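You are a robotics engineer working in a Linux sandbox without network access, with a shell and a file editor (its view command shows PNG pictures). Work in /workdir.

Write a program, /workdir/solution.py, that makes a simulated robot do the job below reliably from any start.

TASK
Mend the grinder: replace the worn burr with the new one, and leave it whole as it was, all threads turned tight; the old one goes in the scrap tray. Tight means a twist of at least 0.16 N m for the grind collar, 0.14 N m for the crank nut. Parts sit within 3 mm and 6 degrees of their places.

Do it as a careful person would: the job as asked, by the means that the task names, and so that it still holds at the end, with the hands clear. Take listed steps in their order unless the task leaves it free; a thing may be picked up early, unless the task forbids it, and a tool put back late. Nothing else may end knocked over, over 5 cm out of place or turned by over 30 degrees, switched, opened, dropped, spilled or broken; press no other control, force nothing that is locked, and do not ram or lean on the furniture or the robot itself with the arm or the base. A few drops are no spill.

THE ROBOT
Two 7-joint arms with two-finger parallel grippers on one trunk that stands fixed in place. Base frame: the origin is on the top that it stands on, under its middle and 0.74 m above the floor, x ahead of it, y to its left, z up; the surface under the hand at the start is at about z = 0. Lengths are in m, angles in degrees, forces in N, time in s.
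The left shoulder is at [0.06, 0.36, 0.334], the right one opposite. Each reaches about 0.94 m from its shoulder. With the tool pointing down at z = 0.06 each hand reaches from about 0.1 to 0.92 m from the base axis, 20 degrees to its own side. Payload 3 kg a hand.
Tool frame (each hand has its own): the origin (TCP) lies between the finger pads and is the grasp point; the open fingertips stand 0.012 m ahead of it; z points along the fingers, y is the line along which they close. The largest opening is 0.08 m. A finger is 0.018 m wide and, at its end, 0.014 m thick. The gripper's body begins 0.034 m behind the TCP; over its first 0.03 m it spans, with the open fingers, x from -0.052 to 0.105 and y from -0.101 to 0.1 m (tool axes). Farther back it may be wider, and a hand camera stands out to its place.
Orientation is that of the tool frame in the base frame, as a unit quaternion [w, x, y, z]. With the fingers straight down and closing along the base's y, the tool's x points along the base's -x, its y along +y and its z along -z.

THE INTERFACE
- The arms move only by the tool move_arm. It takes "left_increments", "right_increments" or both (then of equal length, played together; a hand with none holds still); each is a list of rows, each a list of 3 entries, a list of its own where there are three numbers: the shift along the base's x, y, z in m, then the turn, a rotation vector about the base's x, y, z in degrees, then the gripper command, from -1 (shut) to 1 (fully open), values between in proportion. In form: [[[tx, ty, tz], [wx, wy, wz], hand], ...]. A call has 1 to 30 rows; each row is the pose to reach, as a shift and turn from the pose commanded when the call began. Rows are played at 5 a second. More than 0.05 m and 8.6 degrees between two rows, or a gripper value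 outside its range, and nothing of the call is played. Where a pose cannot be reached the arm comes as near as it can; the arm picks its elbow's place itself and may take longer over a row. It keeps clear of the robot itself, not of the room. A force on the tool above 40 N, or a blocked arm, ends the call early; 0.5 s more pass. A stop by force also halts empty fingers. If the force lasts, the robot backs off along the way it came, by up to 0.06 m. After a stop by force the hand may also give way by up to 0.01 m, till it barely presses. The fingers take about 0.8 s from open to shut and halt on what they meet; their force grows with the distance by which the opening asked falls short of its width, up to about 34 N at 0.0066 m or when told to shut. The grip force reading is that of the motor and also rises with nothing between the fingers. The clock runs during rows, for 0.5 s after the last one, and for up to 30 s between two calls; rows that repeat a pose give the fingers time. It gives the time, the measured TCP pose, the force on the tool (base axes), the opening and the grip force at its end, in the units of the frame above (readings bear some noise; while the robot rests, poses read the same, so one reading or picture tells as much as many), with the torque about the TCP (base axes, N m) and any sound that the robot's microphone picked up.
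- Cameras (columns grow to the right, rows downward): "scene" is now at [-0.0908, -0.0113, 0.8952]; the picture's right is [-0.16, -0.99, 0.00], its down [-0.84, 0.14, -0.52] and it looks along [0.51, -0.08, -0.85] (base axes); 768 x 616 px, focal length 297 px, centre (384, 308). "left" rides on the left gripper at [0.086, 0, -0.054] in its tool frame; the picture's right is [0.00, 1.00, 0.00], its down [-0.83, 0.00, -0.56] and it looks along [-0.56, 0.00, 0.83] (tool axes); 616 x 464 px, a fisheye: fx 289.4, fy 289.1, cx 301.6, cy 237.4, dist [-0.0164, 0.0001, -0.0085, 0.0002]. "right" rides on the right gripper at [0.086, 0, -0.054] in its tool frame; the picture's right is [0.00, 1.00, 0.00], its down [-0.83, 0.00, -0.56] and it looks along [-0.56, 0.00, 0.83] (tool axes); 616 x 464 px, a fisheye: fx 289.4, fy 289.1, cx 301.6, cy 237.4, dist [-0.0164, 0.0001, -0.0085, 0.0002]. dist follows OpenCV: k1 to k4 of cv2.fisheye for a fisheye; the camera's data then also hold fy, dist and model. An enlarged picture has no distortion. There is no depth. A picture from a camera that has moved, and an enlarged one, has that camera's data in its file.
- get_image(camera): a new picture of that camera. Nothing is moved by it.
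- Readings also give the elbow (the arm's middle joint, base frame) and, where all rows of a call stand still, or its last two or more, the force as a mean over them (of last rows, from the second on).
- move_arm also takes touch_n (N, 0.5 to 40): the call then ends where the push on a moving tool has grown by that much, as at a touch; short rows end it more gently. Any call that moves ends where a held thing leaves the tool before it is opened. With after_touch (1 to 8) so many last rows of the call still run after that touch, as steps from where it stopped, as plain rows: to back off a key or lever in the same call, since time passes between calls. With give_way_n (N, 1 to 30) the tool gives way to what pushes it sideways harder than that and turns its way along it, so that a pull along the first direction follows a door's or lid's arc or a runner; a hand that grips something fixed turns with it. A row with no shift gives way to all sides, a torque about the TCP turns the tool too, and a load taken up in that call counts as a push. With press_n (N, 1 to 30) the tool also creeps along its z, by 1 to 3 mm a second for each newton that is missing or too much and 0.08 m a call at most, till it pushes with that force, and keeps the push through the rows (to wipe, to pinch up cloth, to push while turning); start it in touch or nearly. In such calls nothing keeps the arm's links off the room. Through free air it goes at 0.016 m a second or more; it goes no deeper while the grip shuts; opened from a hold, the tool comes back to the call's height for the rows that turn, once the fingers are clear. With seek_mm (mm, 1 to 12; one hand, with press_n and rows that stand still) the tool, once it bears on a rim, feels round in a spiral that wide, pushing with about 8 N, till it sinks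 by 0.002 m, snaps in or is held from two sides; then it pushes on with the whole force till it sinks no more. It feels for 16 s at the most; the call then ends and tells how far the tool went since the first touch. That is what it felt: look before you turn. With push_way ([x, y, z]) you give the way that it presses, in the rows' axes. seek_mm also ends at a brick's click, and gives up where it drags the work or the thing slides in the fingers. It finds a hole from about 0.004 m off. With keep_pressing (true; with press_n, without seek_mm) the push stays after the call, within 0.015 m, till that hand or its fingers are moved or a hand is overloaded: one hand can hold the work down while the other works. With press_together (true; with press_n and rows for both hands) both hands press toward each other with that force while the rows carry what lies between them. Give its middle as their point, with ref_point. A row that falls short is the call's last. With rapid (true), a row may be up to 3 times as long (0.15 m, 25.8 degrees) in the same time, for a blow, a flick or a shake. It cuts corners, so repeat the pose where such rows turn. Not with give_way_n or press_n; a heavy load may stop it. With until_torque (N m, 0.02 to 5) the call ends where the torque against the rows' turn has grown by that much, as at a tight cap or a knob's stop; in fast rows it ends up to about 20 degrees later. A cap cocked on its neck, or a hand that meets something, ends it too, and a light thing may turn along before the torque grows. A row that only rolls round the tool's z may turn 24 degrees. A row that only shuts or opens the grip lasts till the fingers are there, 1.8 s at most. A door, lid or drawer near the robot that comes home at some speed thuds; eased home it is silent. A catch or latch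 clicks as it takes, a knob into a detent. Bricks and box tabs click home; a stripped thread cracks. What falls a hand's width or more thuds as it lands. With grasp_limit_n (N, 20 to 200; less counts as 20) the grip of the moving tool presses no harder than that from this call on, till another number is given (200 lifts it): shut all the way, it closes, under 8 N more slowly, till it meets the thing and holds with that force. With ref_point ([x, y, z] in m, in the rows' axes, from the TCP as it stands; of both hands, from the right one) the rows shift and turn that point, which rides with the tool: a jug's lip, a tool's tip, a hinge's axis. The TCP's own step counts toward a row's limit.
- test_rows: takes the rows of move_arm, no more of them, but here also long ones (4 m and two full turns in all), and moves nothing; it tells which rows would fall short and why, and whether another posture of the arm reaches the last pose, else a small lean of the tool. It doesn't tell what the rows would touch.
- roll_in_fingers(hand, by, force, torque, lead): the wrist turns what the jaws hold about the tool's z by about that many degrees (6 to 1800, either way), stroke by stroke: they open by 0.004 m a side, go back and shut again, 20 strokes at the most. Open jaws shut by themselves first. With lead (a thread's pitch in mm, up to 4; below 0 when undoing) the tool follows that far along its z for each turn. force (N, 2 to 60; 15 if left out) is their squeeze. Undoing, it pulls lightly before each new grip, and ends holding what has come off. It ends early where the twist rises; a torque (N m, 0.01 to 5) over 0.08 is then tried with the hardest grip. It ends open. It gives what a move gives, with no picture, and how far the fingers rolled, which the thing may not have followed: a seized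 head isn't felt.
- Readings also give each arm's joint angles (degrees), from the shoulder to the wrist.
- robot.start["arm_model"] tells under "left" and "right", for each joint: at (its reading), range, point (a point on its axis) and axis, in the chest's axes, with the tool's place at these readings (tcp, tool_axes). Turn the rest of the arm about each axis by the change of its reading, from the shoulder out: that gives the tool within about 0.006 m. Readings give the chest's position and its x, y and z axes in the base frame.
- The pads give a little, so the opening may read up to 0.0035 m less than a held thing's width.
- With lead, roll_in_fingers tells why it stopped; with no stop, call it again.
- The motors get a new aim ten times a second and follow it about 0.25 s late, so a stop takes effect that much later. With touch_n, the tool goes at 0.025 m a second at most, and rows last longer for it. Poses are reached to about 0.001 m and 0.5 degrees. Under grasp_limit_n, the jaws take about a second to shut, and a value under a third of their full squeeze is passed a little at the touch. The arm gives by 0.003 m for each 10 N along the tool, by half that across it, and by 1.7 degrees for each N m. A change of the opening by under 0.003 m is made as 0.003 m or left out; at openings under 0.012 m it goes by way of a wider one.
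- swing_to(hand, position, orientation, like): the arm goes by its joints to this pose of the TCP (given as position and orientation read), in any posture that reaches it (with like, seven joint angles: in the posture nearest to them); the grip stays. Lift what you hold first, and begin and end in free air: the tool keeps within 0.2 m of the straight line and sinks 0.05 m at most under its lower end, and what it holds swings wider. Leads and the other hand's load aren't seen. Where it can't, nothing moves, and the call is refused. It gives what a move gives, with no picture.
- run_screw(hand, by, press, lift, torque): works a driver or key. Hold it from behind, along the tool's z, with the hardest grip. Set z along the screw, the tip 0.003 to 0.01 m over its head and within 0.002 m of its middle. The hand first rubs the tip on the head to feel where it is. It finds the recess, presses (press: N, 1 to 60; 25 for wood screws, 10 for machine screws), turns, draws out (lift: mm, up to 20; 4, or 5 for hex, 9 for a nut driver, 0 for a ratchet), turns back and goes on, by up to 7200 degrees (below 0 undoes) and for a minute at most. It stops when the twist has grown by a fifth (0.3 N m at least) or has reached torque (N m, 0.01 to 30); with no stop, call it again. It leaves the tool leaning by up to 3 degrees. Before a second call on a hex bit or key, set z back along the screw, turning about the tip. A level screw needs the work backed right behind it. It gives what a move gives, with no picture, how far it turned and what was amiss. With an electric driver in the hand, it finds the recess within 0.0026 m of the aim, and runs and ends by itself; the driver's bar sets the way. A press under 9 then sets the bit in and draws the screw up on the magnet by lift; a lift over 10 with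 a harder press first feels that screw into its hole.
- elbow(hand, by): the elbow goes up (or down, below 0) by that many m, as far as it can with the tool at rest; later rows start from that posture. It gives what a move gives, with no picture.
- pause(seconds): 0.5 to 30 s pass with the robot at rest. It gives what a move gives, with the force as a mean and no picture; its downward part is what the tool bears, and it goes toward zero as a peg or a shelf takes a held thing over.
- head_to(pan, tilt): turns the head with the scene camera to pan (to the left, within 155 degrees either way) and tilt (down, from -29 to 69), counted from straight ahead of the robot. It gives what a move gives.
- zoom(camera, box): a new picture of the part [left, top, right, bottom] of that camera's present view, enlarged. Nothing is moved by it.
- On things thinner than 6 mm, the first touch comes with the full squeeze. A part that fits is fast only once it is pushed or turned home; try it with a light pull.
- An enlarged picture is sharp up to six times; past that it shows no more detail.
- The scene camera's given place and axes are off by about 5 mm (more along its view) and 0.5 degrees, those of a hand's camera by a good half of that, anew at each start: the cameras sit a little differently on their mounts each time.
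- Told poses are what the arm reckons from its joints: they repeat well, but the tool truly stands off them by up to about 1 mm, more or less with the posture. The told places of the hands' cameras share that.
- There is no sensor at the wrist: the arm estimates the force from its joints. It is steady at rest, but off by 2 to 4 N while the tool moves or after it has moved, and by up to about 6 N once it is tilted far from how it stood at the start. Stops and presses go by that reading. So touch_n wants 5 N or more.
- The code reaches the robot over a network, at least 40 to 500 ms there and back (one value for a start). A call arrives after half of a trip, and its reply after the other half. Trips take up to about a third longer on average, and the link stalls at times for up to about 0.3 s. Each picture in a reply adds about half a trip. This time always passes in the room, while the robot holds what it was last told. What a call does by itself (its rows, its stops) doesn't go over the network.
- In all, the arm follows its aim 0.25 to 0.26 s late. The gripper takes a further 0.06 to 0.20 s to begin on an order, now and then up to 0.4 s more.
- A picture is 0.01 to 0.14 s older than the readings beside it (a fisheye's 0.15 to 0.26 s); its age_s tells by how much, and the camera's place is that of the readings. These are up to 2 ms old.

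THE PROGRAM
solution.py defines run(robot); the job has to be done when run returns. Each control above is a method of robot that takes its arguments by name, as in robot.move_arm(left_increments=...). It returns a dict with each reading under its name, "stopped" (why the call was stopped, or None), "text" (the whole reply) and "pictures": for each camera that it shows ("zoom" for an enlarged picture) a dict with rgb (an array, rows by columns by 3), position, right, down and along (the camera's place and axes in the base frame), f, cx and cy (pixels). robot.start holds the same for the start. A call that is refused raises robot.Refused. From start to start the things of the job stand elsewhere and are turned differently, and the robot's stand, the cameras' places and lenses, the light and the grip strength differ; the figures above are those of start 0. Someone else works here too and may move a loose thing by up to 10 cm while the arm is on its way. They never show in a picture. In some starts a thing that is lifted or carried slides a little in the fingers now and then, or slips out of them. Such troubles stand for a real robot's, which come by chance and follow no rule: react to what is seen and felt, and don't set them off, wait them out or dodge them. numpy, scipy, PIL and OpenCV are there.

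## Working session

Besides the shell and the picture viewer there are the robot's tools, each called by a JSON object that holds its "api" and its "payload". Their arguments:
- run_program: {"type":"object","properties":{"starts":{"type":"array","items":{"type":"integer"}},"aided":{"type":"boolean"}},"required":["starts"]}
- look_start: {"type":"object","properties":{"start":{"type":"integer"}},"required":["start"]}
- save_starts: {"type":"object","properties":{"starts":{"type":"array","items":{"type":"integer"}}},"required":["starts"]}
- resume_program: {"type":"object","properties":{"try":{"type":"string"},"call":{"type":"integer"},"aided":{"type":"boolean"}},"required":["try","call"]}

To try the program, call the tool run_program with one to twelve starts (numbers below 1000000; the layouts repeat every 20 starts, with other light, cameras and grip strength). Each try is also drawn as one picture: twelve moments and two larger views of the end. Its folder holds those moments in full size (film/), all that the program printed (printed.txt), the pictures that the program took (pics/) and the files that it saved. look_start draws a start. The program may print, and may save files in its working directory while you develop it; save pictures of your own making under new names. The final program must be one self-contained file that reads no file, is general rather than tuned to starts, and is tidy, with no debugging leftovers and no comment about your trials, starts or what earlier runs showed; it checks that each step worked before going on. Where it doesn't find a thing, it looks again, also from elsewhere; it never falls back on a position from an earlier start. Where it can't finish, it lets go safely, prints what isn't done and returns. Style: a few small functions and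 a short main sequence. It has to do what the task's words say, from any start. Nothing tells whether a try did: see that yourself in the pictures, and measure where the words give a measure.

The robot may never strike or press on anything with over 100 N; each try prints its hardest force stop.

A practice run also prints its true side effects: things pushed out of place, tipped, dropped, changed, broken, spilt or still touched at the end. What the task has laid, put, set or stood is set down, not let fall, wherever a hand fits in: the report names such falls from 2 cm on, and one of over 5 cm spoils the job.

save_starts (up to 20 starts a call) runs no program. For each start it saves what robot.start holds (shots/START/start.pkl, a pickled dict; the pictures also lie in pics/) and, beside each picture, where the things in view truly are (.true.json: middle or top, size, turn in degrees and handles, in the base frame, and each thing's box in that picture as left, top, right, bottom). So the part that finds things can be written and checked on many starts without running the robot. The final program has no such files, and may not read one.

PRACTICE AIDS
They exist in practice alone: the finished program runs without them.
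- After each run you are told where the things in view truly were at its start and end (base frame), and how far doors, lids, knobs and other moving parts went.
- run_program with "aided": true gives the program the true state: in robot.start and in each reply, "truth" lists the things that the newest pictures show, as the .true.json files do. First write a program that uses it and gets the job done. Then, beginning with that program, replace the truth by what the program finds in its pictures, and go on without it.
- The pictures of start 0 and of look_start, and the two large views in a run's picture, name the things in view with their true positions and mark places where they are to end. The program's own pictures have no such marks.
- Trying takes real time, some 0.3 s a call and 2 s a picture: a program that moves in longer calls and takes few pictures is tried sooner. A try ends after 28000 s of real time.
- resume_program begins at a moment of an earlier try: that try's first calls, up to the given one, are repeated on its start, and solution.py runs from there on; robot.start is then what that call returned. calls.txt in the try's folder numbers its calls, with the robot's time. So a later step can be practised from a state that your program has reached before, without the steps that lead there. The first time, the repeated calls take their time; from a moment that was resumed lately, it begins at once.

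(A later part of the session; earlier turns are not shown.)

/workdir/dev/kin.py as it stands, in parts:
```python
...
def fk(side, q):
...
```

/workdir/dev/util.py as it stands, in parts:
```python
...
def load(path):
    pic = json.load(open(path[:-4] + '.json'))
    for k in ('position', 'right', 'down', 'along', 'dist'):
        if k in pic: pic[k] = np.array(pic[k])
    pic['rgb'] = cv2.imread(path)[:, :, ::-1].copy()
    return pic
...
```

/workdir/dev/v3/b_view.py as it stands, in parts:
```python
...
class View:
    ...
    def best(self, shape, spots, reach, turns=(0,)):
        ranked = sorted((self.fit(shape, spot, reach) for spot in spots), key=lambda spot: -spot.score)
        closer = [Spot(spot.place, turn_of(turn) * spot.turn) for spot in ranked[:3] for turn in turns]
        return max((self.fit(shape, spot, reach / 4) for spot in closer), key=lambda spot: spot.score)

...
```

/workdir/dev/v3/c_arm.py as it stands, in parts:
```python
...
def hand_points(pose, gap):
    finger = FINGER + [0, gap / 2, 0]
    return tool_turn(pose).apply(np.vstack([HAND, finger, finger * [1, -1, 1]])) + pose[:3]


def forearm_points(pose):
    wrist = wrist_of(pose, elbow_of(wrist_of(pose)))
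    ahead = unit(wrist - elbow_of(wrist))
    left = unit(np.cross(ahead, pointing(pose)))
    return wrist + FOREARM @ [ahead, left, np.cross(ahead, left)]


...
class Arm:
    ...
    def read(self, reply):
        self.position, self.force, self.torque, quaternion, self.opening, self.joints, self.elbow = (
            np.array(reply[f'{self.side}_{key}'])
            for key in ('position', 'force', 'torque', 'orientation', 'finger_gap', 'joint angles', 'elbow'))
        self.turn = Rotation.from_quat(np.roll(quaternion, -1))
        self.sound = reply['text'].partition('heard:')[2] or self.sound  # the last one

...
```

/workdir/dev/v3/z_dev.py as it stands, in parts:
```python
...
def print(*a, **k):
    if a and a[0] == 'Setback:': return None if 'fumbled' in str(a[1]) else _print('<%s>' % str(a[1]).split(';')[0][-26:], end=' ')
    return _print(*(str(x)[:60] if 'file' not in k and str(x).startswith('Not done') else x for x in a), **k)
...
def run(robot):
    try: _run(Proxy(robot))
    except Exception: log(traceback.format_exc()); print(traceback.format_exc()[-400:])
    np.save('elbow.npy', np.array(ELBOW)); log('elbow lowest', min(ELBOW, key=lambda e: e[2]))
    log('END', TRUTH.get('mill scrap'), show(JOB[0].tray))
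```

{"api": "run_program", "payload": {"starts": [207,210,212,213,214,215,216,217,218,219,230,236], "aided": true}}

```text
start 207: the program ran to its end; ended at 906 s after 544 calls; force stops 0; side effects: none; picture: runs/034_start207/film.png
truly, at the start (base frame, m): new burr middle [0.275, 0.019, 0.052], turned -39.0 degrees; hopper cover middle [0.32, -0.05, 0.155], turned -90.0 degrees; grinder crank middle [0.32, -0.088, 0.188], turned -90.0 degrees; grind collar middle [0.32, -0.05, 0.101], turned -90.0 degrees; copper hopper middle [0.32, -0.05, 0.131], turned -90.0 degrees; crank nut middle [0.32, -0.05, 0.189], turned -90.0 degrees; worn burr middle [0.32, -0.05, 0.128], turned -90.0 degrees; mill scrap top [0.355, 0.25, 0.004], turned -88.0 degrees; leaflet middle [0.496, -0.336, 0.133], turned -82.0 degrees
truly, at the end (base frame, m): new burr middle [0.32, -0.05, 0.128], turned -30.0 degrees; hopper cover middle [0.32, -0.05, 0.155], turned -87.0 degrees; grinder crank middle [0.32, -0.088, 0.188], turned -91.0 degrees; grind collar middle [0.32, -0.05, 0.101], turned -13.0 degrees; copper hopper middle [0.32, -0.05, 0.131], turned -82.0 degrees; crank nut middle [0.32, -0.05, 0.189], turned -146.0 degrees; worn burr middle [0.354, 0.251, 0.056], turned 160.0 degrees; mill scrap top [0.355, 0.25, 0.004], turned -88.0 degrees; leaflet middle [0.496, -0.336, 0.133], turned -82.0 degrees
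The grinder is mended.

start 210: the program ran to its end; ended at 1225 s after 762 calls; force stops 0; side effects: none; picture: runs/034_start210/film.png
truly, at the start (base frame, m): new burr middle [0.359, 0.065, 0.052], turned -89.0 degrees; hopper cover middle [0.27, 0.05, 0.155], turned -90.0 degrees; grinder crank middle [0.27, 0.012, 0.188], turned -90.0 degrees; grind collar middle [0.27, 0.05, 0.101], turned -90.0 degrees; copper hopper middle [0.27, 0.05, 0.131], turned -90.0 degrees; crank nut middle [0.27, 0.05, 0.189], turned -90.0 degrees; worn burr middle [0.27, 0.05, 0.128], turned -90.0 degrees; mill scrap top [0.371, 0.292, 0.004], turned -78.0 degrees; leaflet middle [0.505, -0.241, 0.133], turned -76.0 degrees; scrap tray middle [0.371, 0.292, 0.018], turned -78.0 degrees
truly, at the end (base frame, m): new burr middle [0.27, 0.05, 0.128], turned -31.0 degrees; hopper cover middle [0.27, 0.05, 0.155], turned -7.0 degrees; grinder crank middle [0.27, 0.012, 0.188], turned -91.0 degrees; grind collar middle [0.27, 0.05, 0.101], turned -15.0 degrees; copper hopper middle [0.27, 0.05, 0.131], turned -89.0 degrees; crank nut middle [0.27, 0.05, 0.189], turned 45.0 degrees; worn burr middle [0.37, 0.292, 0.056], turned 160.0 degrees; mill scrap top [0.371, 0.292, 0.004], turned -78.0 degrees; scrap tray middle [0.371, 0.292, 0.018], turned -78.0 degrees
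<there is no free way> The grinder is mended.

start 212: the program ran to its end; ended at 1012 s after 578 calls; force stops 0; side effects: none; picture: runs/034_start212/film.png
truly, at the start (base frame, m): new burr middle [0.28, -0.087, 0.052], turned -126.0 degrees; hopper cover middle [0.42, -0.05, 0.155], turned -90.0 degrees; grinder crank middle [0.42, -0.088, 0.188], turned -90.0 degrees; grind collar middle [0.42, -0.05, 0.101], turned -90.0 degrees; copper hopper middle [0.42, -0.05, 0.131], turned -90.0 degrees; crank nut middle [0.42, -0.05, 0.189], turned -90.0 degrees; mill scrap top [0.368, 0.233, 0.004], turned -82.0 degrees; leaflet middle [0.6, -0.373, 0.133], turned -99.0 degrees
truly, at the end (base frame, m): new burr middle [0.42, -0.05, 0.128], turned -90.0 degrees; hopper cover middle [0.42, -0.05, 0.155], turned -91.0 degrees; grinder crank middle [0.42, -0.088, 0.188], turned -90.0 degrees; grind collar middle [0.42, -0.05, 0.101], turned -35.0 degrees; copper hopper middle [0.42, -0.05, 0.131], turned -85.0 degrees; crank nut middle [0.42, -0.05, 0.189], turned 47.0 degrees; worn burr middle [0.369, 0.233, 0.056], turned 153.0 degrees; mill scrap top [0.368, 0.233, 0.004], turned -82.0 degrees; scrap tray middle [0.368, 0.233, 0.018], turned -82.0 degrees
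The grinder is mended.

start 213: the program ran to its end; ended at 883 s after 578 calls; force stops 0; side effects: none; picture: runs/034_start213/film.png
truly, at the start (base frame, m): new burr middle [0.301, -0.226, 0.052], turned 144.0 degrees; hopper cover middle [0.32, -0.1, 0.155], turned -90.0 degrees; grinder crank middle [0.32, -0.138, 0.188], turned -90.0 degrees; grind collar middle [0.32, -0.1, 0.101], turned -90.0 degrees; copper hopper middle [0.32, -0.1, 0.131], turned -90.0 degrees; crank nut middle [0.32, -0.1, 0.189], turned -90.0 degrees; mill scrap top [0.45, 0.061, 0.004], turned -102.0 degrees; leaflet middle [0.501, -0.396, 0.133], turned -96.0 degrees; scrap tray middle [0.45, 0.061, 0.018], turned -102.0 degrees
truly, at the end (base frame, m): new burr middle [0.32, -0.1, 0.128], turned 150.0 degrees; hopper cover middle [0.321, -0.1, 0.155], turned -92.0 degrees; grinder crank middle [0.32, -0.138, 0.188], turned -90.0 degrees; grind collar middle [0.32, -0.1, 0.101], turned -15.0 degrees; copper hopper middle [0.32, -0.1, 0.131], turned -75.0 degrees; crank nut middle [0.32, -0.1, 0.189], turned 52.0 degrees; worn burr middle [0.451, 0.061, 0.056], turned -93.0 degrees; mill scrap top [0.45, 0.061, 0.004], turned -102.0 degrees; scrap tray middle [0.45, 0.061, 0.018], turned -102.0 degrees; leaflet middle [0.501, -0.396, 0.133], turned -96.0 degrees
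The grinder is mended.

start 214: the program ran to its end; ended at 896 s after 550 calls; force stops 0; side effects: none; picture: runs/034_start214/film.png
truly, at the start (base frame, m): new burr middle [0.417, -0.034, 0.052], turned -172.0 degrees; hopper cover middle [0.32, -0.05, 0.155], turned -90.0 degrees; grinder crank middle [0.32, -0.088, 0.188], turned -90.0 degrees; grind collar middle [0.32, -0.05, 0.101], turned -90.0 degrees; copper hopper middle [0.32, -0.05, 0.131], turned -90.0 degrees; crank nut middle [0.32, -0.05, 0.189], turned -90.0 degrees; worn burr middle [0.32, -0.05, 0.128], turned -90.0 degrees; mill scrap top [0.446, 0.17, 0.004], turned -61.0 degrees; scrap tray middle [0.446, 0.17, 0.018], turned -61.0 degrees; leaflet middle [0.503, -0.431, 0.133], turned -89.0 degrees
truly, at the end (base frame, m): new burr middle [0.32, -0.05, 0.128], turned -90.0 degrees; hopper cover middle [0.32, -0.05, 0.155], turned -52.0 degrees; grinder crank middle [0.32, -0.088, 0.188], turned -91.0 degrees; grind collar middle [0.32, -0.05, 0.101], turned -42.0 degrees; copper hopper middle [0.32, -0.05, 0.131], turned -87.0 degrees; crank nut middle [0.32, -0.05, 0.189], turned -115.0 degrees; worn burr middle [0.445, 0.172, 0.056], turned -20.0 degrees; mill scrap top [0.446, 0.17, 0.004], turned -61.0 degrees; scrap tray middle [0.446, 0.17, 0.018], turned -61.0 degrees
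The grinder is mended.

start 215: the program ran to its end; ended at 999 s after 596 calls; force stops 0; side effects: none; picture: runs/034_start215/film.png
truly, at the start (base frame, m): new burr middle [0.273, 0.008, 0.052], turned 136.0 degrees; hopper cover middle [0.27, -0.1, 0.155], turned -90.0 degrees; grinder crank middle [0.27, -0.138, 0.188], turned -90.0 degrees; grind collar middle [0.27, -0.1, 0.101], turned -90.0 degrees; copper hopper middle [0.27, -0.1, 0.131], turned -90.0 degrees; crank nut middle [0.27, -0.1, 0.189], turned -90.0 degrees; mill scrap top [0.161, 0.146, 0.004], turned -123.0 degrees; leaflet middle [0.453, -0.446, 0.133], turned -90.0 degrees
truly, at the end (base frame, m): new burr middle [0.27, -0.1, 0.128], turned 150.0 degrees; hopper cover middle [0.27, -0.1, 0.155], turned -92.0 degrees; grinder crank middle [0.27, -0.138, 0.188], turned -91.0 degrees; grind collar middle [0.27, -0.1, 0.101], turned -28.0 degrees; copper hopper middle [0.27, -0.1, 0.131], turned -81.0 degrees; crank nut middle [0.27, -0.1, 0.189], turned 48.0 degrees; worn burr middle [0.161, 0.146, 0.056], turned -149.0 degrees; mill scrap top [0.161, 0.146, 0.004], turned -123.0 degrees; scrap tray middle [0.161, 0.146, 0.018], turned -123.0 degrees
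<is not between the fingers> The grinder is mended.

start 216: the program ran to its end; ended at 1071 s after 791 calls; force stops 0; side effects: none; picture: runs/034_start216/film.png
truly, at the start (base frame, m): new burr middle [0.339, -0.052, 0.052], turned -130.0 degrees; hopper cover middle [0.27, 0.0, 0.155], turned -90.0 degrees; grinder crank middle [0.27, -0.038, 0.188], turned -90.0 degrees; grind collar middle [0.27, 0.0, 0.101], turned -90.0 degrees; copper hopper middle [0.27, 0.0, 0.131], turned -90.0 degrees; crank nut middle [0.27, 0.0, 0.189], turned -90.0 degrees; worn burr middle [0.27, 0.0, 0.128], turned -90.0 degrees; mill scrap top [0.199, 0.232, 0.004], turned -111.0 degrees; leaflet middle [0.422, -0.331, 0.133], turned -87.0 degrees
truly, at the end (base frame, m): new burr middle [0.27, 0.0, 0.128], turned 149.0 degrees; hopper cover middle [0.27, 0.0, 0.155], turned -93.0 degrees; grinder crank middle [0.27, -0.038, 0.188], turned -91.0 degrees; grind collar middle [0.27, 0.0, 0.101], turned 104.0 degrees; copper hopper middle [0.27, 0.0, 0.131], turned -82.0 degrees; crank nut middle [0.27, 0.0, 0.189], turned -131.0 degrees; worn burr middle [0.198, 0.232, 0.056], turned -165.0 degrees; mill scrap top [0.199, 0.232, 0.004], turned -111.0 degrees; scrap tray middle [0.199, 0.232, 0.018], turned -111.0 degrees; leaflet middle [0.422, -0.331, 0.133], turned -87.0 degrees
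<e held thing left the tool> <e held thing left the tool> The grinder is mended.

start 217: the program ran to its end; ended at 875 s after 540 calls; force stops 0; side effects: none; picture: runs/034_start217/film.png
truly, at the start (base frame, m): new burr middle [0.548, -0.07, 0.052], turned -104.0 degrees; hopper cover middle [0.42, -0.1, 0.155], turned -90.0 degrees; grinder crank middle [0.42, -0.138, 0.188], turned -90.0 degrees; grind collar middle [0.42, -0.1, 0.101], turned -90.0 degrees; copper hopper middle [0.42, -0.1, 0.131], turned -90.0 degrees; crank nut middle [0.42, -0.1, 0.189], turned -90.0 degrees; mill scrap top [0.513, 0.117, 0.004], turned -87.0 degrees; leaflet middle [0.568, -0.471, 0.133], turned -103.0 degrees
truly, at the end (base frame, m): new burr middle [0.42, -0.1, 0.128], turned -90.0 degrees; hopper cover middle [0.42, -0.1, 0.155], turned -87.0 degrees; grinder crank middle [0.42, -0.138, 0.188], turned -91.0 degrees; grind collar middle [0.42, -0.1, 0.101], turned -23.0 degrees; copper hopper middle [0.42, -0.1, 0.131], turned -93.0 degrees; crank nut middle [0.42, -0.1, 0.189], turned 58.0 degrees; worn burr middle [0.514, 0.119, 0.056], turned -51.0 degrees; mill scrap top [0.513, 0.117, 0.004], turned -87.0 degrees; scrap tray middle [0.513, 0.117, 0.018], turned -87.0 degrees
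The grinder is mended.

start 218: the program ran to its end; ended at 945 s after 550 calls; force stops 0; side effects: none; picture: runs/034_start218/film.png
truly, at the start (base frame, m): new burr middle [0.286, -0.362, 0.052], turned 56.0 degrees; hopper cover middle [0.32, -0.05, 0.155], turned -90.0 degrees; grinder crank middle [0.32, -0.088, 0.188], turned -90.0 degrees; grind collar middle [0.32, -0.05, 0.101], turned -90.0 degrees; copper hopper middle [0.32, -0.05, 0.131], turned -90.0 degrees; crank nut middle [0.32, -0.05, 0.189], turned -90.0 degrees; worn burr middle [0.32, -0.05, 0.128], turned -90.0 degrees; mill scrap top [0.343, 0.283, 0.004], turned -119.0 degrees; leaflet middle [0.524, -0.351, 0.133], turned -72.0 degrees; scrap tray middle [0.343, 0.283, 0.018], turned -119.0 degrees
truly, at the end (base frame, m): new burr middle [0.32, -0.05, 0.128], turned -151.0 degrees; hopper cover middle [0.32, -0.05, 0.155], turned -92.0 degrees; grinder crank middle [0.32, -0.088, 0.188], turned -91.0 degrees; grind collar middle [0.32, -0.05, 0.101], turned -24.0 degrees; copper hopper middle [0.32, -0.05, 0.131], turned -93.0 degrees; crank nut middle [0.32, -0.05, 0.189], turned -167.0 degrees; worn burr middle [0.343, 0.284, 0.056], turned 168.0 degrees; mill scrap top [0.343, 0.283, 0.004], turned -119.0 degrees
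The grinder is mended.

start 219: the program ran to its end; ended at 1092 s after 635 calls; force stops 0; side effects: none; picture: runs/034_start219/film.png
truly, at the start (base frame, m): new burr middle [0.122, -0.244, 0.052], turned -70.0 degrees; hopper cover middle [0.32, -0.1, 0.155], turned -90.0 degrees; grinder crank middle [0.32, -0.138, 0.188], turned -90.0 degrees; grind collar middle [0.32, -0.1, 0.101], turned -90.0 degrees; copper hopper middle [0.32, -0.1, 0.131], turned -90.0 degrees; crank nut middle [0.32, -0.1, 0.189], turned -90.0 degrees; mill scrap top [0.303, 0.104, 0.004], turned -68.0 degrees; leaflet middle [0.521, -0.461, 0.133], turned -69.0 degrees; scrap tray middle [0.303, 0.104, 0.018], turned -68.0 degrees
truly, at the end (base frame, m): hopper cover middle [0.32, -0.1, 0.155], turned -86.0 degrees; grinder crank middle [0.32, -0.138, 0.188], turned -91.0 degrees; grind collar middle [0.32, -0.1, 0.101], turned 3.0 degrees; copper hopper middle [0.32, -0.1, 0.131], turned -93.0 degrees; crank nut middle [0.32, -0.1, 0.189], turned 50.0 degrees; worn burr middle [0.304, 0.103, 0.056], turned -110.0 degrees; mill scrap top [0.303, 0.104, 0.004], turned -68.0 degrees; scrap tray middle [0.303, 0.104, 0.018], turned -68.0 degrees
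<inding ring does not go in> <is not between the fingers> The grinder is mended.

start 230: the program ran to its end; ended at 840 s after 743 calls; force stops 0; side effects: none; picture: runs/034_start230/film.png
truly, at the start (base frame, m): new burr middle [0.359, 0.065, 0.052], turned -89.0 degrees; hopper cover middle [0.27, 0.05, 0.155], turned -90.0 degrees; grinder crank middle [0.27, 0.012, 0.188], turned -90.0 degrees; grind collar middle [0.27, 0.05, 0.101], turned -90.0 degrees; copper hopper middle [0.27, 0.05, 0.131], turned -90.0 degrees; crank nut middle [0.27, 0.05, 0.189], turned -90.0 degrees; worn burr middle [0.27, 0.05, 0.128], turned -90.0 degrees; mill scrap top [0.371, 0.292, 0.004], turned -78.0 degrees; leaflet middle [0.505, -0.241, 0.133], turned -76.0 degrees; scrap tray middle [0.371, 0.292, 0.018], turned -78.0 degrees
truly, at the end (base frame, m): new burr middle [0.27, 0.05, 0.128], turned -29.0 degrees; grinding ring middle [0.27, 0.051, 0.091], turned -90.0 degrees; hopper cover middle [0.191, 0.203, 0.01], turned 54.0 degrees; grinder crank middle [0.257, -0.407, 0.021], turned 143.0 degrees; grind collar middle [0.27, 0.05, 0.101], turned -21.0 degrees; copper hopper middle [0.27, 0.05, 0.131], turned -79.0 degrees; crank nut middle [0.454, 0.13, 0.008], turned -94.0 degrees; worn burr middle [0.371, 0.293, 0.056], turned 158.0 degrees; mill scrap top [0.371, 0.292, 0.004], turned -78.0 degrees; scrap tray middle [0.371, 0.292, 0.018], turned -78.0 degrees
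<there is no free way> <there is no free way> <there is no free way> <there is no free way> <there is no free way> <there is no free way> <there is no free way> <there is no free way> Not done: fit the hopper cover, fit the crank, fit the crank

start 236: the program ran to its end; ended at 935 s after 591 calls; force stops 0; side effects: none; picture: runs/034_start236/film.png
truly, at the start (base frame, m): new burr middle [0.339, -0.052, 0.052], turned -130.0 degrees; hopper cover middle [0.27, 0.0, 0.155], turned -90.0 degrees; grinder crank middle [0.27, -0.038, 0.188], turned -90.0 degrees; grind collar middle [0.27, 0.0, 0.101], turned -90.0 degrees; copper hopper middle [0.27, 0.0, 0.131], turned -90.0 degrees; crank nut middle [0.27, 0.0, 0.189], turned -90.0 degrees; mill scrap top [0.199, 0.232, 0.004], turned -111.0 degrees
truly, at the end (base frame, m): new burr middle [0.27, 0.0, 0.128], turned 151.0 degrees; hopper cover middle [0.27, 0.0, 0.155], turned -92.0 degrees; grinder crank middle [0.271, -0.038, 0.188], turned -90.0 degrees; grind collar middle [0.27, 0.0, 0.101], turned -17.0 degrees; copper hopper middle [0.27, 0.0, 0.131], turned -83.0 degrees; crank nut middle [0.27, 0.0, 0.189], turned 49.0 degrees; worn burr middle [0.2, 0.234, 0.056], turned -175.0 degrees; mill scrap top [0.199, 0.232, 0.004], turned -111.0 degrees; scrap tray middle [0.199, 0.232, 0.018], turned -111.0 degrees; leaflet middle [0.422, -0.331, 0.133], turned -87.0 degrees
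The grinder is mended.
```

```bash
cd /workdir; grep -v ' move \| pic ' runs/034_start230/log.txt | awk '/>> mount hopper cover/{n++} n>=1' | cut -c1-260 | head -36; echo; grep 'choose\|>> remove' runs/034_start230/log.txt | head -16 | cut -c1-120
```

```text
 709.2 c442 >> mount hopper cover
 709.2 c442 >> locate hopper cover
 709.2 c444    choose 0.077 0.012 -> [0.1914, 0.2027, 0.063, 30.0, 45.0] [0.1s] 
 715.6 c451    find hopper cover Spot([191.4 202.7   0. ] ypr[ -23.1    0.  -111. ] 0.00) 0.02 15 -> Spot([192.3 202.3   0. ] ypr[ -23.1    0.  -111. ] 1.01) [0.0s] TRUE [[0.193, 0.202, 0.01], -23.0, 0, [0.0, 0.019]]
 715.6 c451    confirm hopper cover Spot([191.4 202.7   0. ] ypr[ -23.1    0.  -111. ] 0.00) -> Spot([192.3 202.3   0. ] ypr[ -23.1    0.  -111. ] 1.01) [0.1s] 
 715.6 c451 >> grasp hopper cover
 715.6 c453      test right hand would fall short: row 2, 3, 4, 5 (row 2: the arm would meet the robot's body; short by 0.0 m and 13.0 degrees; another 
 715.6 c454    choose 0.077 0.012 -> [0.1923, 0.2023, 0.0205, 80.0, 0.0] [0.1s] 
 715.6 c455      test right hand would fall short: row 2, 3, 4, 5 (row 2: the arm would meet the robot's body; short by 0.0 m and 13.0 degrees; another 
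 733.7 c468      test right hand would fall short: row 1, 2 (row 1: the arm would meet the other arm; short by 0.252 m and 0.0 degrees; another posture 
 733.7 c469      test right hand would fall short: row 1, 2 (row 1: the arm would meet the other arm; short by 0.252 m and 0.0 degrees; another posture 
 733.7 c470      test right hand would fall short: row 1, 2 (row 1: the arm would meet the other arm; short by 0.252 m and 0.0 degrees; another posture 
 733.7 c471      test right hand would fall short: row 1, 2 (row 1: the arm would meet the other arm; short by 0.252 m and 0.0 degrees; another posture 
 733.7 c472      test right hand would fall short: row 1, 2, 3, 4 (row 1: the arm would meet the other arm; short by 0.252 m and 0.0 degrees; another po
 733.7 c473      test right hand would fall short: row 1, 2 (row 1: the arm would meet the other arm; short by 0.252 m and 0.0 degrees; another posture 
 733.7 c474      test right hand would fall short: row 1, 2 (row 1: the arm would meet the other arm; short by 0.252 m and 0.0 degrees; another posture 
 733.7 c475      test right hand would fall short: row 1, 2 (row 1: the arm would meet the other arm; short by 0.252 m and 0.0 degrees; another posture 
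 733.7 c476      test right hand would fall short: row 1, 2 (row 1: the arm would meet the other arm; short by 0.252 m and 0.0 degrees; another posture 
 733.7 c477      test right hand would fall short: row 1, 2, 3, 4 (row 1: the arm would meet the other arm; short by 0.252 m and 0.0 degrees; another po
 733.7 c478      test right hand would fall short: row 1, 2 (row 1: the arm would meet the other arm; short by 0.252 m and 0.0 degrees; another posture 
 733.7 c479      test right hand would fall short: row 1, 2 (row 1: the arm would meet the other arm; short by 0.252 m and 0.0 degrees; another posture 
 733.7 c480      test right hand would fall short: row 1, 2 (row 1: the arm would meet the other arm; short by 0.252 m and 0.0 degrees; another posture 
 733.7 c481      test right hand would fall short: row 1, 2 (row 1: the arm would meet the other arm; short by 0.252 m and 0.0 degrees; another posture 
 733.7 c482      test right hand would fall short: row 1, 2, 3, 4 (row 1: the arm would meet the other arm; short by 0.252 m and 0.0 degrees; another po
 733.7 c483      test right hand would fall short: row 1, 2 (row 1: the arm would meet the other arm; short by 0.252 m and 0.0 degrees; another posture 
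 733.7 c484      test right hand would fall short: row 1, 2 (row 1: the arm would meet the other arm; short by 0.252 m and 0.0 degrees; another posture 
 733.7 c485      test right hand would fall short: row 1, 2 (row 1: the arm would meet the other arm; short by 0.252 m and 0.0 degrees; another posture 
 733.7 c486      test right hand would fall short: row 1, 2 (row 1: the arm would meet the other arm; short by 0.252 m and 0.0 degrees; another posture 
 733.7 c487      test right hand would fall short: row 1, 2, 3, 4 (row 1: the arm would meet the other arm; short by 0.252 m and 0.0 degrees; another po
 733.7 c488      test right hand would fall short: row 1, 2 (row 1: the arm would meet the other arm; short by 0.252 m and 0.0 degrees; another posture 
 733.7 c489      test right hand would fall short: row 1, 2 (row 1: the arm would meet the other arm; short by 0.252 m and 0.0 degrees; another posture 
 733.7 c490      test right hand would fall short: row 1, 2, 3 (row 1: the arm would meet the other arm; short by 0.252 m and 0.0 degrees; another postu
 733.7 c491      test right hand would fall short: row 1, 2 (row 1: the arm would meet the other arm; short by 0.252 m and 0.0 degrees; another posture 
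 733.7 c492      test right hand would fall short: row 1, 2 (row 1: the arm would meet the other arm; short by 0.252 m and 0.0 degrees; another posture 
 733.7 c493      test right hand would fall short: row 1, 2 (row 1: the arm would meet the other arm; short by 0.252 m and 0.0 degrees; another posture 
 733.7 c494      test right hand would fall short: row 1, 2 (row 1: the arm would meet the other arm; short by 0.252 m and 0.0 degrees; another posture 

  55.8 c54    choose 0.08 0.02 -> [0.25, 0.05, 0.37, 80.0, 20.0] [0.1s] 
  62.4 c65    choose 0.036 0.012 -> [0.3614, 0.0643, 0.149, 70.0, 45.0] [0.1s] 
  68.9 c72 >> remove crank nut
 156.2 c104    choose 0.044 0.025 -> [0.4533, 0.1297, 0.0155, 71.2298, 0.0] [1.1s] 
 172.0 c113 >> remove crank
 183.8 c124    choose 0.0435 0.025 -> [0.2867, -0.4297, 0.0165, -37.0995, 45.0] [1.8s] 
 200.2 c133 >> remove hopper cover
 216.8 c144    choose 0.077 0.025 -> [0.1914, 0.2027, 0.0205, 156.8533, 0.0] [1.1s] 
 230.8 c153 >> remove hopper
 245.2 c164    choose 0.078 0.025 -> [0.2629, -0.2351, 0.031, 91.6136, 45.0] [0.9s] 
 258.5 c173 >> remove grind collar
 370.4 c205    choose 0.078 0.025 -> [0.2152, -0.5027, 0.03, -22.5908, 45.0] [0.7s] 
 387.3 c215 >> remove grinding ring
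 407.3 c227    choose 0.062 0.025 -> [0.5486, 0.0568, 0.035, 120.4645, 45.0] [0.8s] 
 433.9 c247    choose 0.007 0.012 -> [0.3714, 0.2907, 0.22, -20.0, 45.0] [0.1s] 
 441.9 c256    choose 0.036 0.012 -> [0.3706, 0.292, 0.092, -20.0, 45.0] [0.1s] 
```

```bash
cd /workdir && grep -c ' test ' runs/034_*/log.txt | tr '\n' ' '; echo; grep -v ' move \| pic ' runs/034_start210/log.txt | grep -B14 -A6 -m1 'no free way' | cut -c1-240; echo; grep '!!' runs/034_start219/log.txt runs/034_start215/log.txt | cut -c1-200
```

```text
runs/034_start207/log.txt:0 runs/034_start210/log.txt:108 runs/034_start212/log.txt:0 runs/034_start213/log.txt:0 runs/034_start214/log.txt:0 runs/034_start215/log.txt:0 runs/034_start216/log.txt:64 runs/034_start217/log.txt:0 runs/034_start218/log.txt:0 runs/034_start219/log.txt:0 runs/034_start230/log.txt:171 runs/034_start236/log.txt:0 
 919.3 c547      test right hand would fall short: row 1, 2, 3, 4, 5 (row 1: the arm would meet the other arm; short by 0.138 m and 0.0 degrees; another
 919.3 c548      test right hand would fall short: row 1, 2 (row 1: the arm would meet the other arm; short by 0.138 m and 0.0 degrees; another posture 
 919.3 c549      test right hand would fall short: row 1, 2, 3, 4, 5 (row 1: the arm would meet the other arm; short by 0.138 m and 0.0 degrees; another
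 919.3 c550      test right hand would fall short: row 1 (row 1: the arm would meet the other arm; short by 0.138 m and 0.0 degrees; another posture of 
 919.3 c551      test right hand would fall short: row 1 (row 1: the arm would meet the other arm; short by 0.016 m and 0.0 degrees; another posture of 
 919.3 c552      test right hand would fall short: row 1 (row 1: the arm would meet the other arm; short by 0.016 m and 0.0 degrees; another posture of 
 919.3 c553      test right hand would fall short: row 1 (row 1: the arm would meet the other arm; short by 0.016 m and 0.0 degrees; another posture of 
 919.3 c554      test right hand would fall short: row 1 (row 1: the arm would meet the other arm; short by 0.016 m and 0.0 degrees; another posture of 
 919.3 c555      test right hand would fall short: row 1 (row 1: the arm would meet the other arm; short by 0.057 m and 0.0 degrees; another posture of 
 919.3 c556      test right hand would fall short: row 1 (row 1: the arm would meet the other arm; short by 0.016 m and 0.0 degrees; another posture of 
 919.3 c557      test right hand would fall short: row 1 (row 1: the arm would meet the other arm; short by 0.016 m and 0.0 degrees; another posture of 
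 919.3 c558      test right hand would fall short: row 1 (row 1: the arm would meet the other arm; short by 0.016 m and 0.0 degrees; another posture of 
 919.3 c559      test right hand would fall short: row 1 (row 1: the arm would meet the other arm; short by 0.016 m and 0.0 degrees; another posture of 
 919.3 c560      test right hand would fall short: row 1 (row 1: the arm would meet the other arm; short by 0.036 m and 0.0 degrees; another posture of 
 919.3 c560 !! mount hopper cover there is no free way [0.1922 0.2015 0.071 ] [80.  0.]
 919.3 c560 >> free_hand 
 945.1 c562 >> park 
 945.1 c562    landing  -> (0.0205 0) [0.0s] 
 945.1 c563      test right hand would fall short: row 1, 2 (row 1: the arm would meet the other arm; short by 0.237 m and 0.0 degrees; another posture 
 945.1 c564      test right hand would fall short: row 1, 2 (row 1: the arm would meet the other arm; short by 0.237 m and 0.0 degrees; another posture 
 945.1 c565      test right hand would fall short: row 1, 2 (row 1: the arm would meet the other arm; short by 0.237 m and 0.0 degrees; another posture 

runs/034_start219/log.txt: 617.8 c352 !! insert grinding ring the grinding ring does not go in [ 0.3206 -0.1003  0.117 ] [91.1936 45.945 ]
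runs/034_start219/log.txt: 617.8 c352 !! mount grinding ring the grinding ring does not go in [ 0.3206 -0.1003  0.117 ] [91.1936 45.945 ]
runs/034_start219/log.txt: 704.8 c414 !! grasp grind collar the grind collar is not between the fingers [ 0.2621 -0.6009  0.0297] [-30.  45.]
runs/034_start219/log.txt: 704.8 c414 !! mount grind collar the grind collar is not between the fingers [ 0.2621 -0.6009  0.0297] [-30.  45.]
runs/034_start215/log.txt: 589.8 c355 !! grasp grind collar the grind collar is not between the fingers [0.5006 0.057  0.0298] [110.  45.]
runs/034_start215/log.txt: 589.8 c355 !! mount grind collar the grind collar is not between the fingers [0.5006 0.057  0.0298] [110.  45.]
```

```bash
cd /workdir && grep -h ' test ' runs/03[1-4]_*/log.txt | sed 's/.*(row [0-9]*: //; s/; short.*//' | sort | uniq -c | sort -rn | head; grep -v ' move \| pic ' runs/034_start216/log.txt | awk '/ test /{t++; if(t==1||last!="t")print; last="t"; next} {if(last=="t")print "   ("t" so far)"; last="o"; if(/!!|choose|confirm|landing/)print}' | grep -B3 -A3 ' test ' | cut -c1-215 | head -50
cd dev; cat > t54.py <<'EOF'
from lib import *
import kin,re
L=np.array([0.06,0.36]); out=[]
for f in sorted(glob.glob('/workdir/runs/03[0-4]_*/elbow.npy')):
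    e=np.load(f); last=None; best=(9,)
    for q in e[:,3:]:
        if last is not None and abs(q-last).max()<2: continue
        last=q; t,R,pts,ax=kin.fk('right',q)
        if t[1]<0: continue
        pose=np.r_[t,np.degrees(np.arctan2(-R[0,1],R[1,1])),np.degrees(np.arctan2(R[2,0],-R[2,2]))]
        P_=np.vstack([hand_points(pose,.06),forearm_points(pose)]); d=np.linalg.norm(P_[:,:2]-L,axis=1); d[P_[:,2]>.5]=9
        if d.min()<best[0]: best=(d.min(),P_[d.argmin(),2],pose)
    other=open(f.replace('elbow.npy','log.txt')).read().count('other arm')
    if best[0]<0.17 or other: print(f[14:26],'other',other,'d %.3f z %.2f'%best[:2],best[2])
EOF
python t54.py
```

```text
    224 the arm would meet the other arm
     98 the arm is stretched
     76 the arm would meet the robot's body
      1 joint 2, 4 at its end (1 is at the shoulder)
 850.5 c586    choose 0.08 0.02 -> [0.5, 0.2, 0.37, 200.0, 20.0] [0.2s] 
 862.0 c600    choose 0.044 0.012 -> [0.5879, 0.2541, 0.104, 160.0, 45.0] [0.1s] 
 869.4 c609    confirm crank nut Spot([617.5 242.1  12. ] ypr[ -9.5  90.  -10. ] 0.67) -> Spot([616.4 242.9  12. ] ypr[ -9.5  90.  -10. ] 0.51) [0.6s] 
 869.4 c610      test right hand would fall short: row 1 (row 1: the arm is stretched; short by 0.012 m and 0.0 degrees; another posture of the arm reac
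   (32 so far)
 869.4 c642    choose 0.044 0.012 -> [0.624, 0.2416, 0.016, -10.0, -35.0] [0.7s] 
 890.6 c652    landing  -> (0.01599 -35) [0.0s] 
 890.6 c653      test right hand would fall short: row 1 (row 1: the arm is stretched; short by 0.03 m and 0.0 degrees; another posture of the arm reach
   (64 so far)
 890.6 c685    choose 0.044 0.025 -> [0.4057, 0.1541, 0.016, -23.9218, -35.0] [3.9s] 
 908.4 c695    choose 0.044 0.012 -> [0.3674, 0.1602, 0.104, 170.0, 45.0] [0.1s] 
030_start101 other 0 d 0.139 z 0.46 [ 0.25  0.25  0.37 -0.28 19.91]
030_start102 other 0 d 0.153 z 0.25 [ 0.14  0.06  0.04 50.14 44.83]
030_start103 other 0 d 0.084 z 0.46 [ 0.25  0.19  0.24 77.47 54.85]
030_start104 other 0 d 0.112 z 0.31 [  0.34   0.15   0.15 170.    44.97]
030_start106 other 0 d 0.121 z 0.34 [  0.36   0.15   0.18 170.08  45.29]
030_start107 other 0 d 0.122 z 0.34 [  0.4    0.19   0.18 169.94  45.17]
030_start97/ other 0 d 0.140 z 0.46 [ 0.25  0.25  0.37  0.27 19.91]
031_start109 other 0 d 0.162 z 0.47 [ 0.26  0.08  0.24 69.91 45.07]
031_start110 other 0 d 0.113 z 0.27 [  0.27   0.05   0.12 140.22  45.3 ]
031_start111 other 0 d 0.123 z 0.11 [ 0.14  0.15  0.08 20.21 44.9 ]
031_start112 other 0 d 0.160 z 0.12 [ 0.17  0.11  0.03 40.05 44.77]
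031_start114 other 0 d 0.146 z 0.27 [ 0.22  0.2   0.24 19.95 44.75]
031_start115 other 0 d 0.132 z 0.19 [ 0.16  0.15  0.11 30.02 44.76]
031_start116 other 0 d 0.138 z 0.33 [ 0.2   0.23  0.3  10.06 44.84]
031_start117 other 0 d 0.142 z 0.09 [ 0.21  0.18  0.06 34.01 45.05]
031_start118 other 0 d 0.144 z 0.39 [   0.34    0.29    0.15 -149.84   25.08]
031_start119 other 0 d 0.139 z 0.46 [ 0.25  0.25  0.37 -0.23 20.03]
032_start121 other 0 d 0.143 z 0.34 [ 0.17  0.13  0.24 37.55 45.26]
032_start122 other 0 d 0.154 z 0.25 [ 0.14  0.06  0.03 49.79 44.66]
032_start123 other 0 d 0.117 z 0.23 [ 0.2   0.1   0.02 66.32 44.79]
032_start124 other 0 d 0.139 z 0.46 [ 0.25  0.25  0.37 -0.07 19.95]
032_start125 other 0 d 0.139 z 0.46 [ 0.25  0.25  0.37 -0.22 20.05]
032_start126 other 0 d 0.132 z 0.34 [  0.43   0.23   0.18 170.1   45.01]
032_start127 other 0 d 0.144 z 0.26 [ 0.14  0.13  0.22 20.16 45.33]
032_start128 other 0 d 0.142 z 0.27 [  0.39   0.28   0.12 170.2   24.73]
032_start133 other 0 d 0.140 z 0.46 [ 0.25  0.25  0.37  0.03 20.13]
032_start136 other 0 d 0.140 z 0.46 [ 0.25  0.25  0.37 -0.08 19.93]
032_start138 other 0 d 0.077 z 0.45 [ 0.24  0.12  0.24 90.01 45.18]
032_start139 other 0 d 0.137 z 0.27 [  0.39   0.14   0.11 160.21  44.69]
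034_start207 other 0 d 0.143 z 0.34 [ 0.17  0.13  0.24 37.7  44.83]
034_start210 other 104 d 0.112 z 0.23 [ 0.19  0.2   0.2  29.7  44.79]
034_start212 other 0 d 0.156 z 0.27 [ 0.19  0.08  0.05 53.57 45.02]
034_start213 other 0 d 0.144 z 0.10 [ 0.14  0.13  0.07 20.19 45.32]
034_start214 other 0 d 0.141 z 0.33 [ 0.12  0.08  0.24 42.48 45.33]
034_start215 other 0 d 0.130 z 0.38 [ 0.16  0.15  0.3  30.02 45.31]
034_start216 other 0 d 0.116 z 0.26 [  0.37   0.16   0.1  169.98  45.05]
034_start217 other 0 d 0.142 z 0.12 [ 0.21  0.18  0.09 34.06 44.79]
034_start218 other 0 d 0.159 z 0.07 [ 0.17  0.11  0.03 40.33 44.8 ]
034_start230 other 120 d 0.111 z 0.10 [ 0.19  0.2   0.06 30.2  44.9 ]
034_start236 other 0 d 0.136 z 0.25 [ 0.2   0.23  0.22  9.9  45.21]
```

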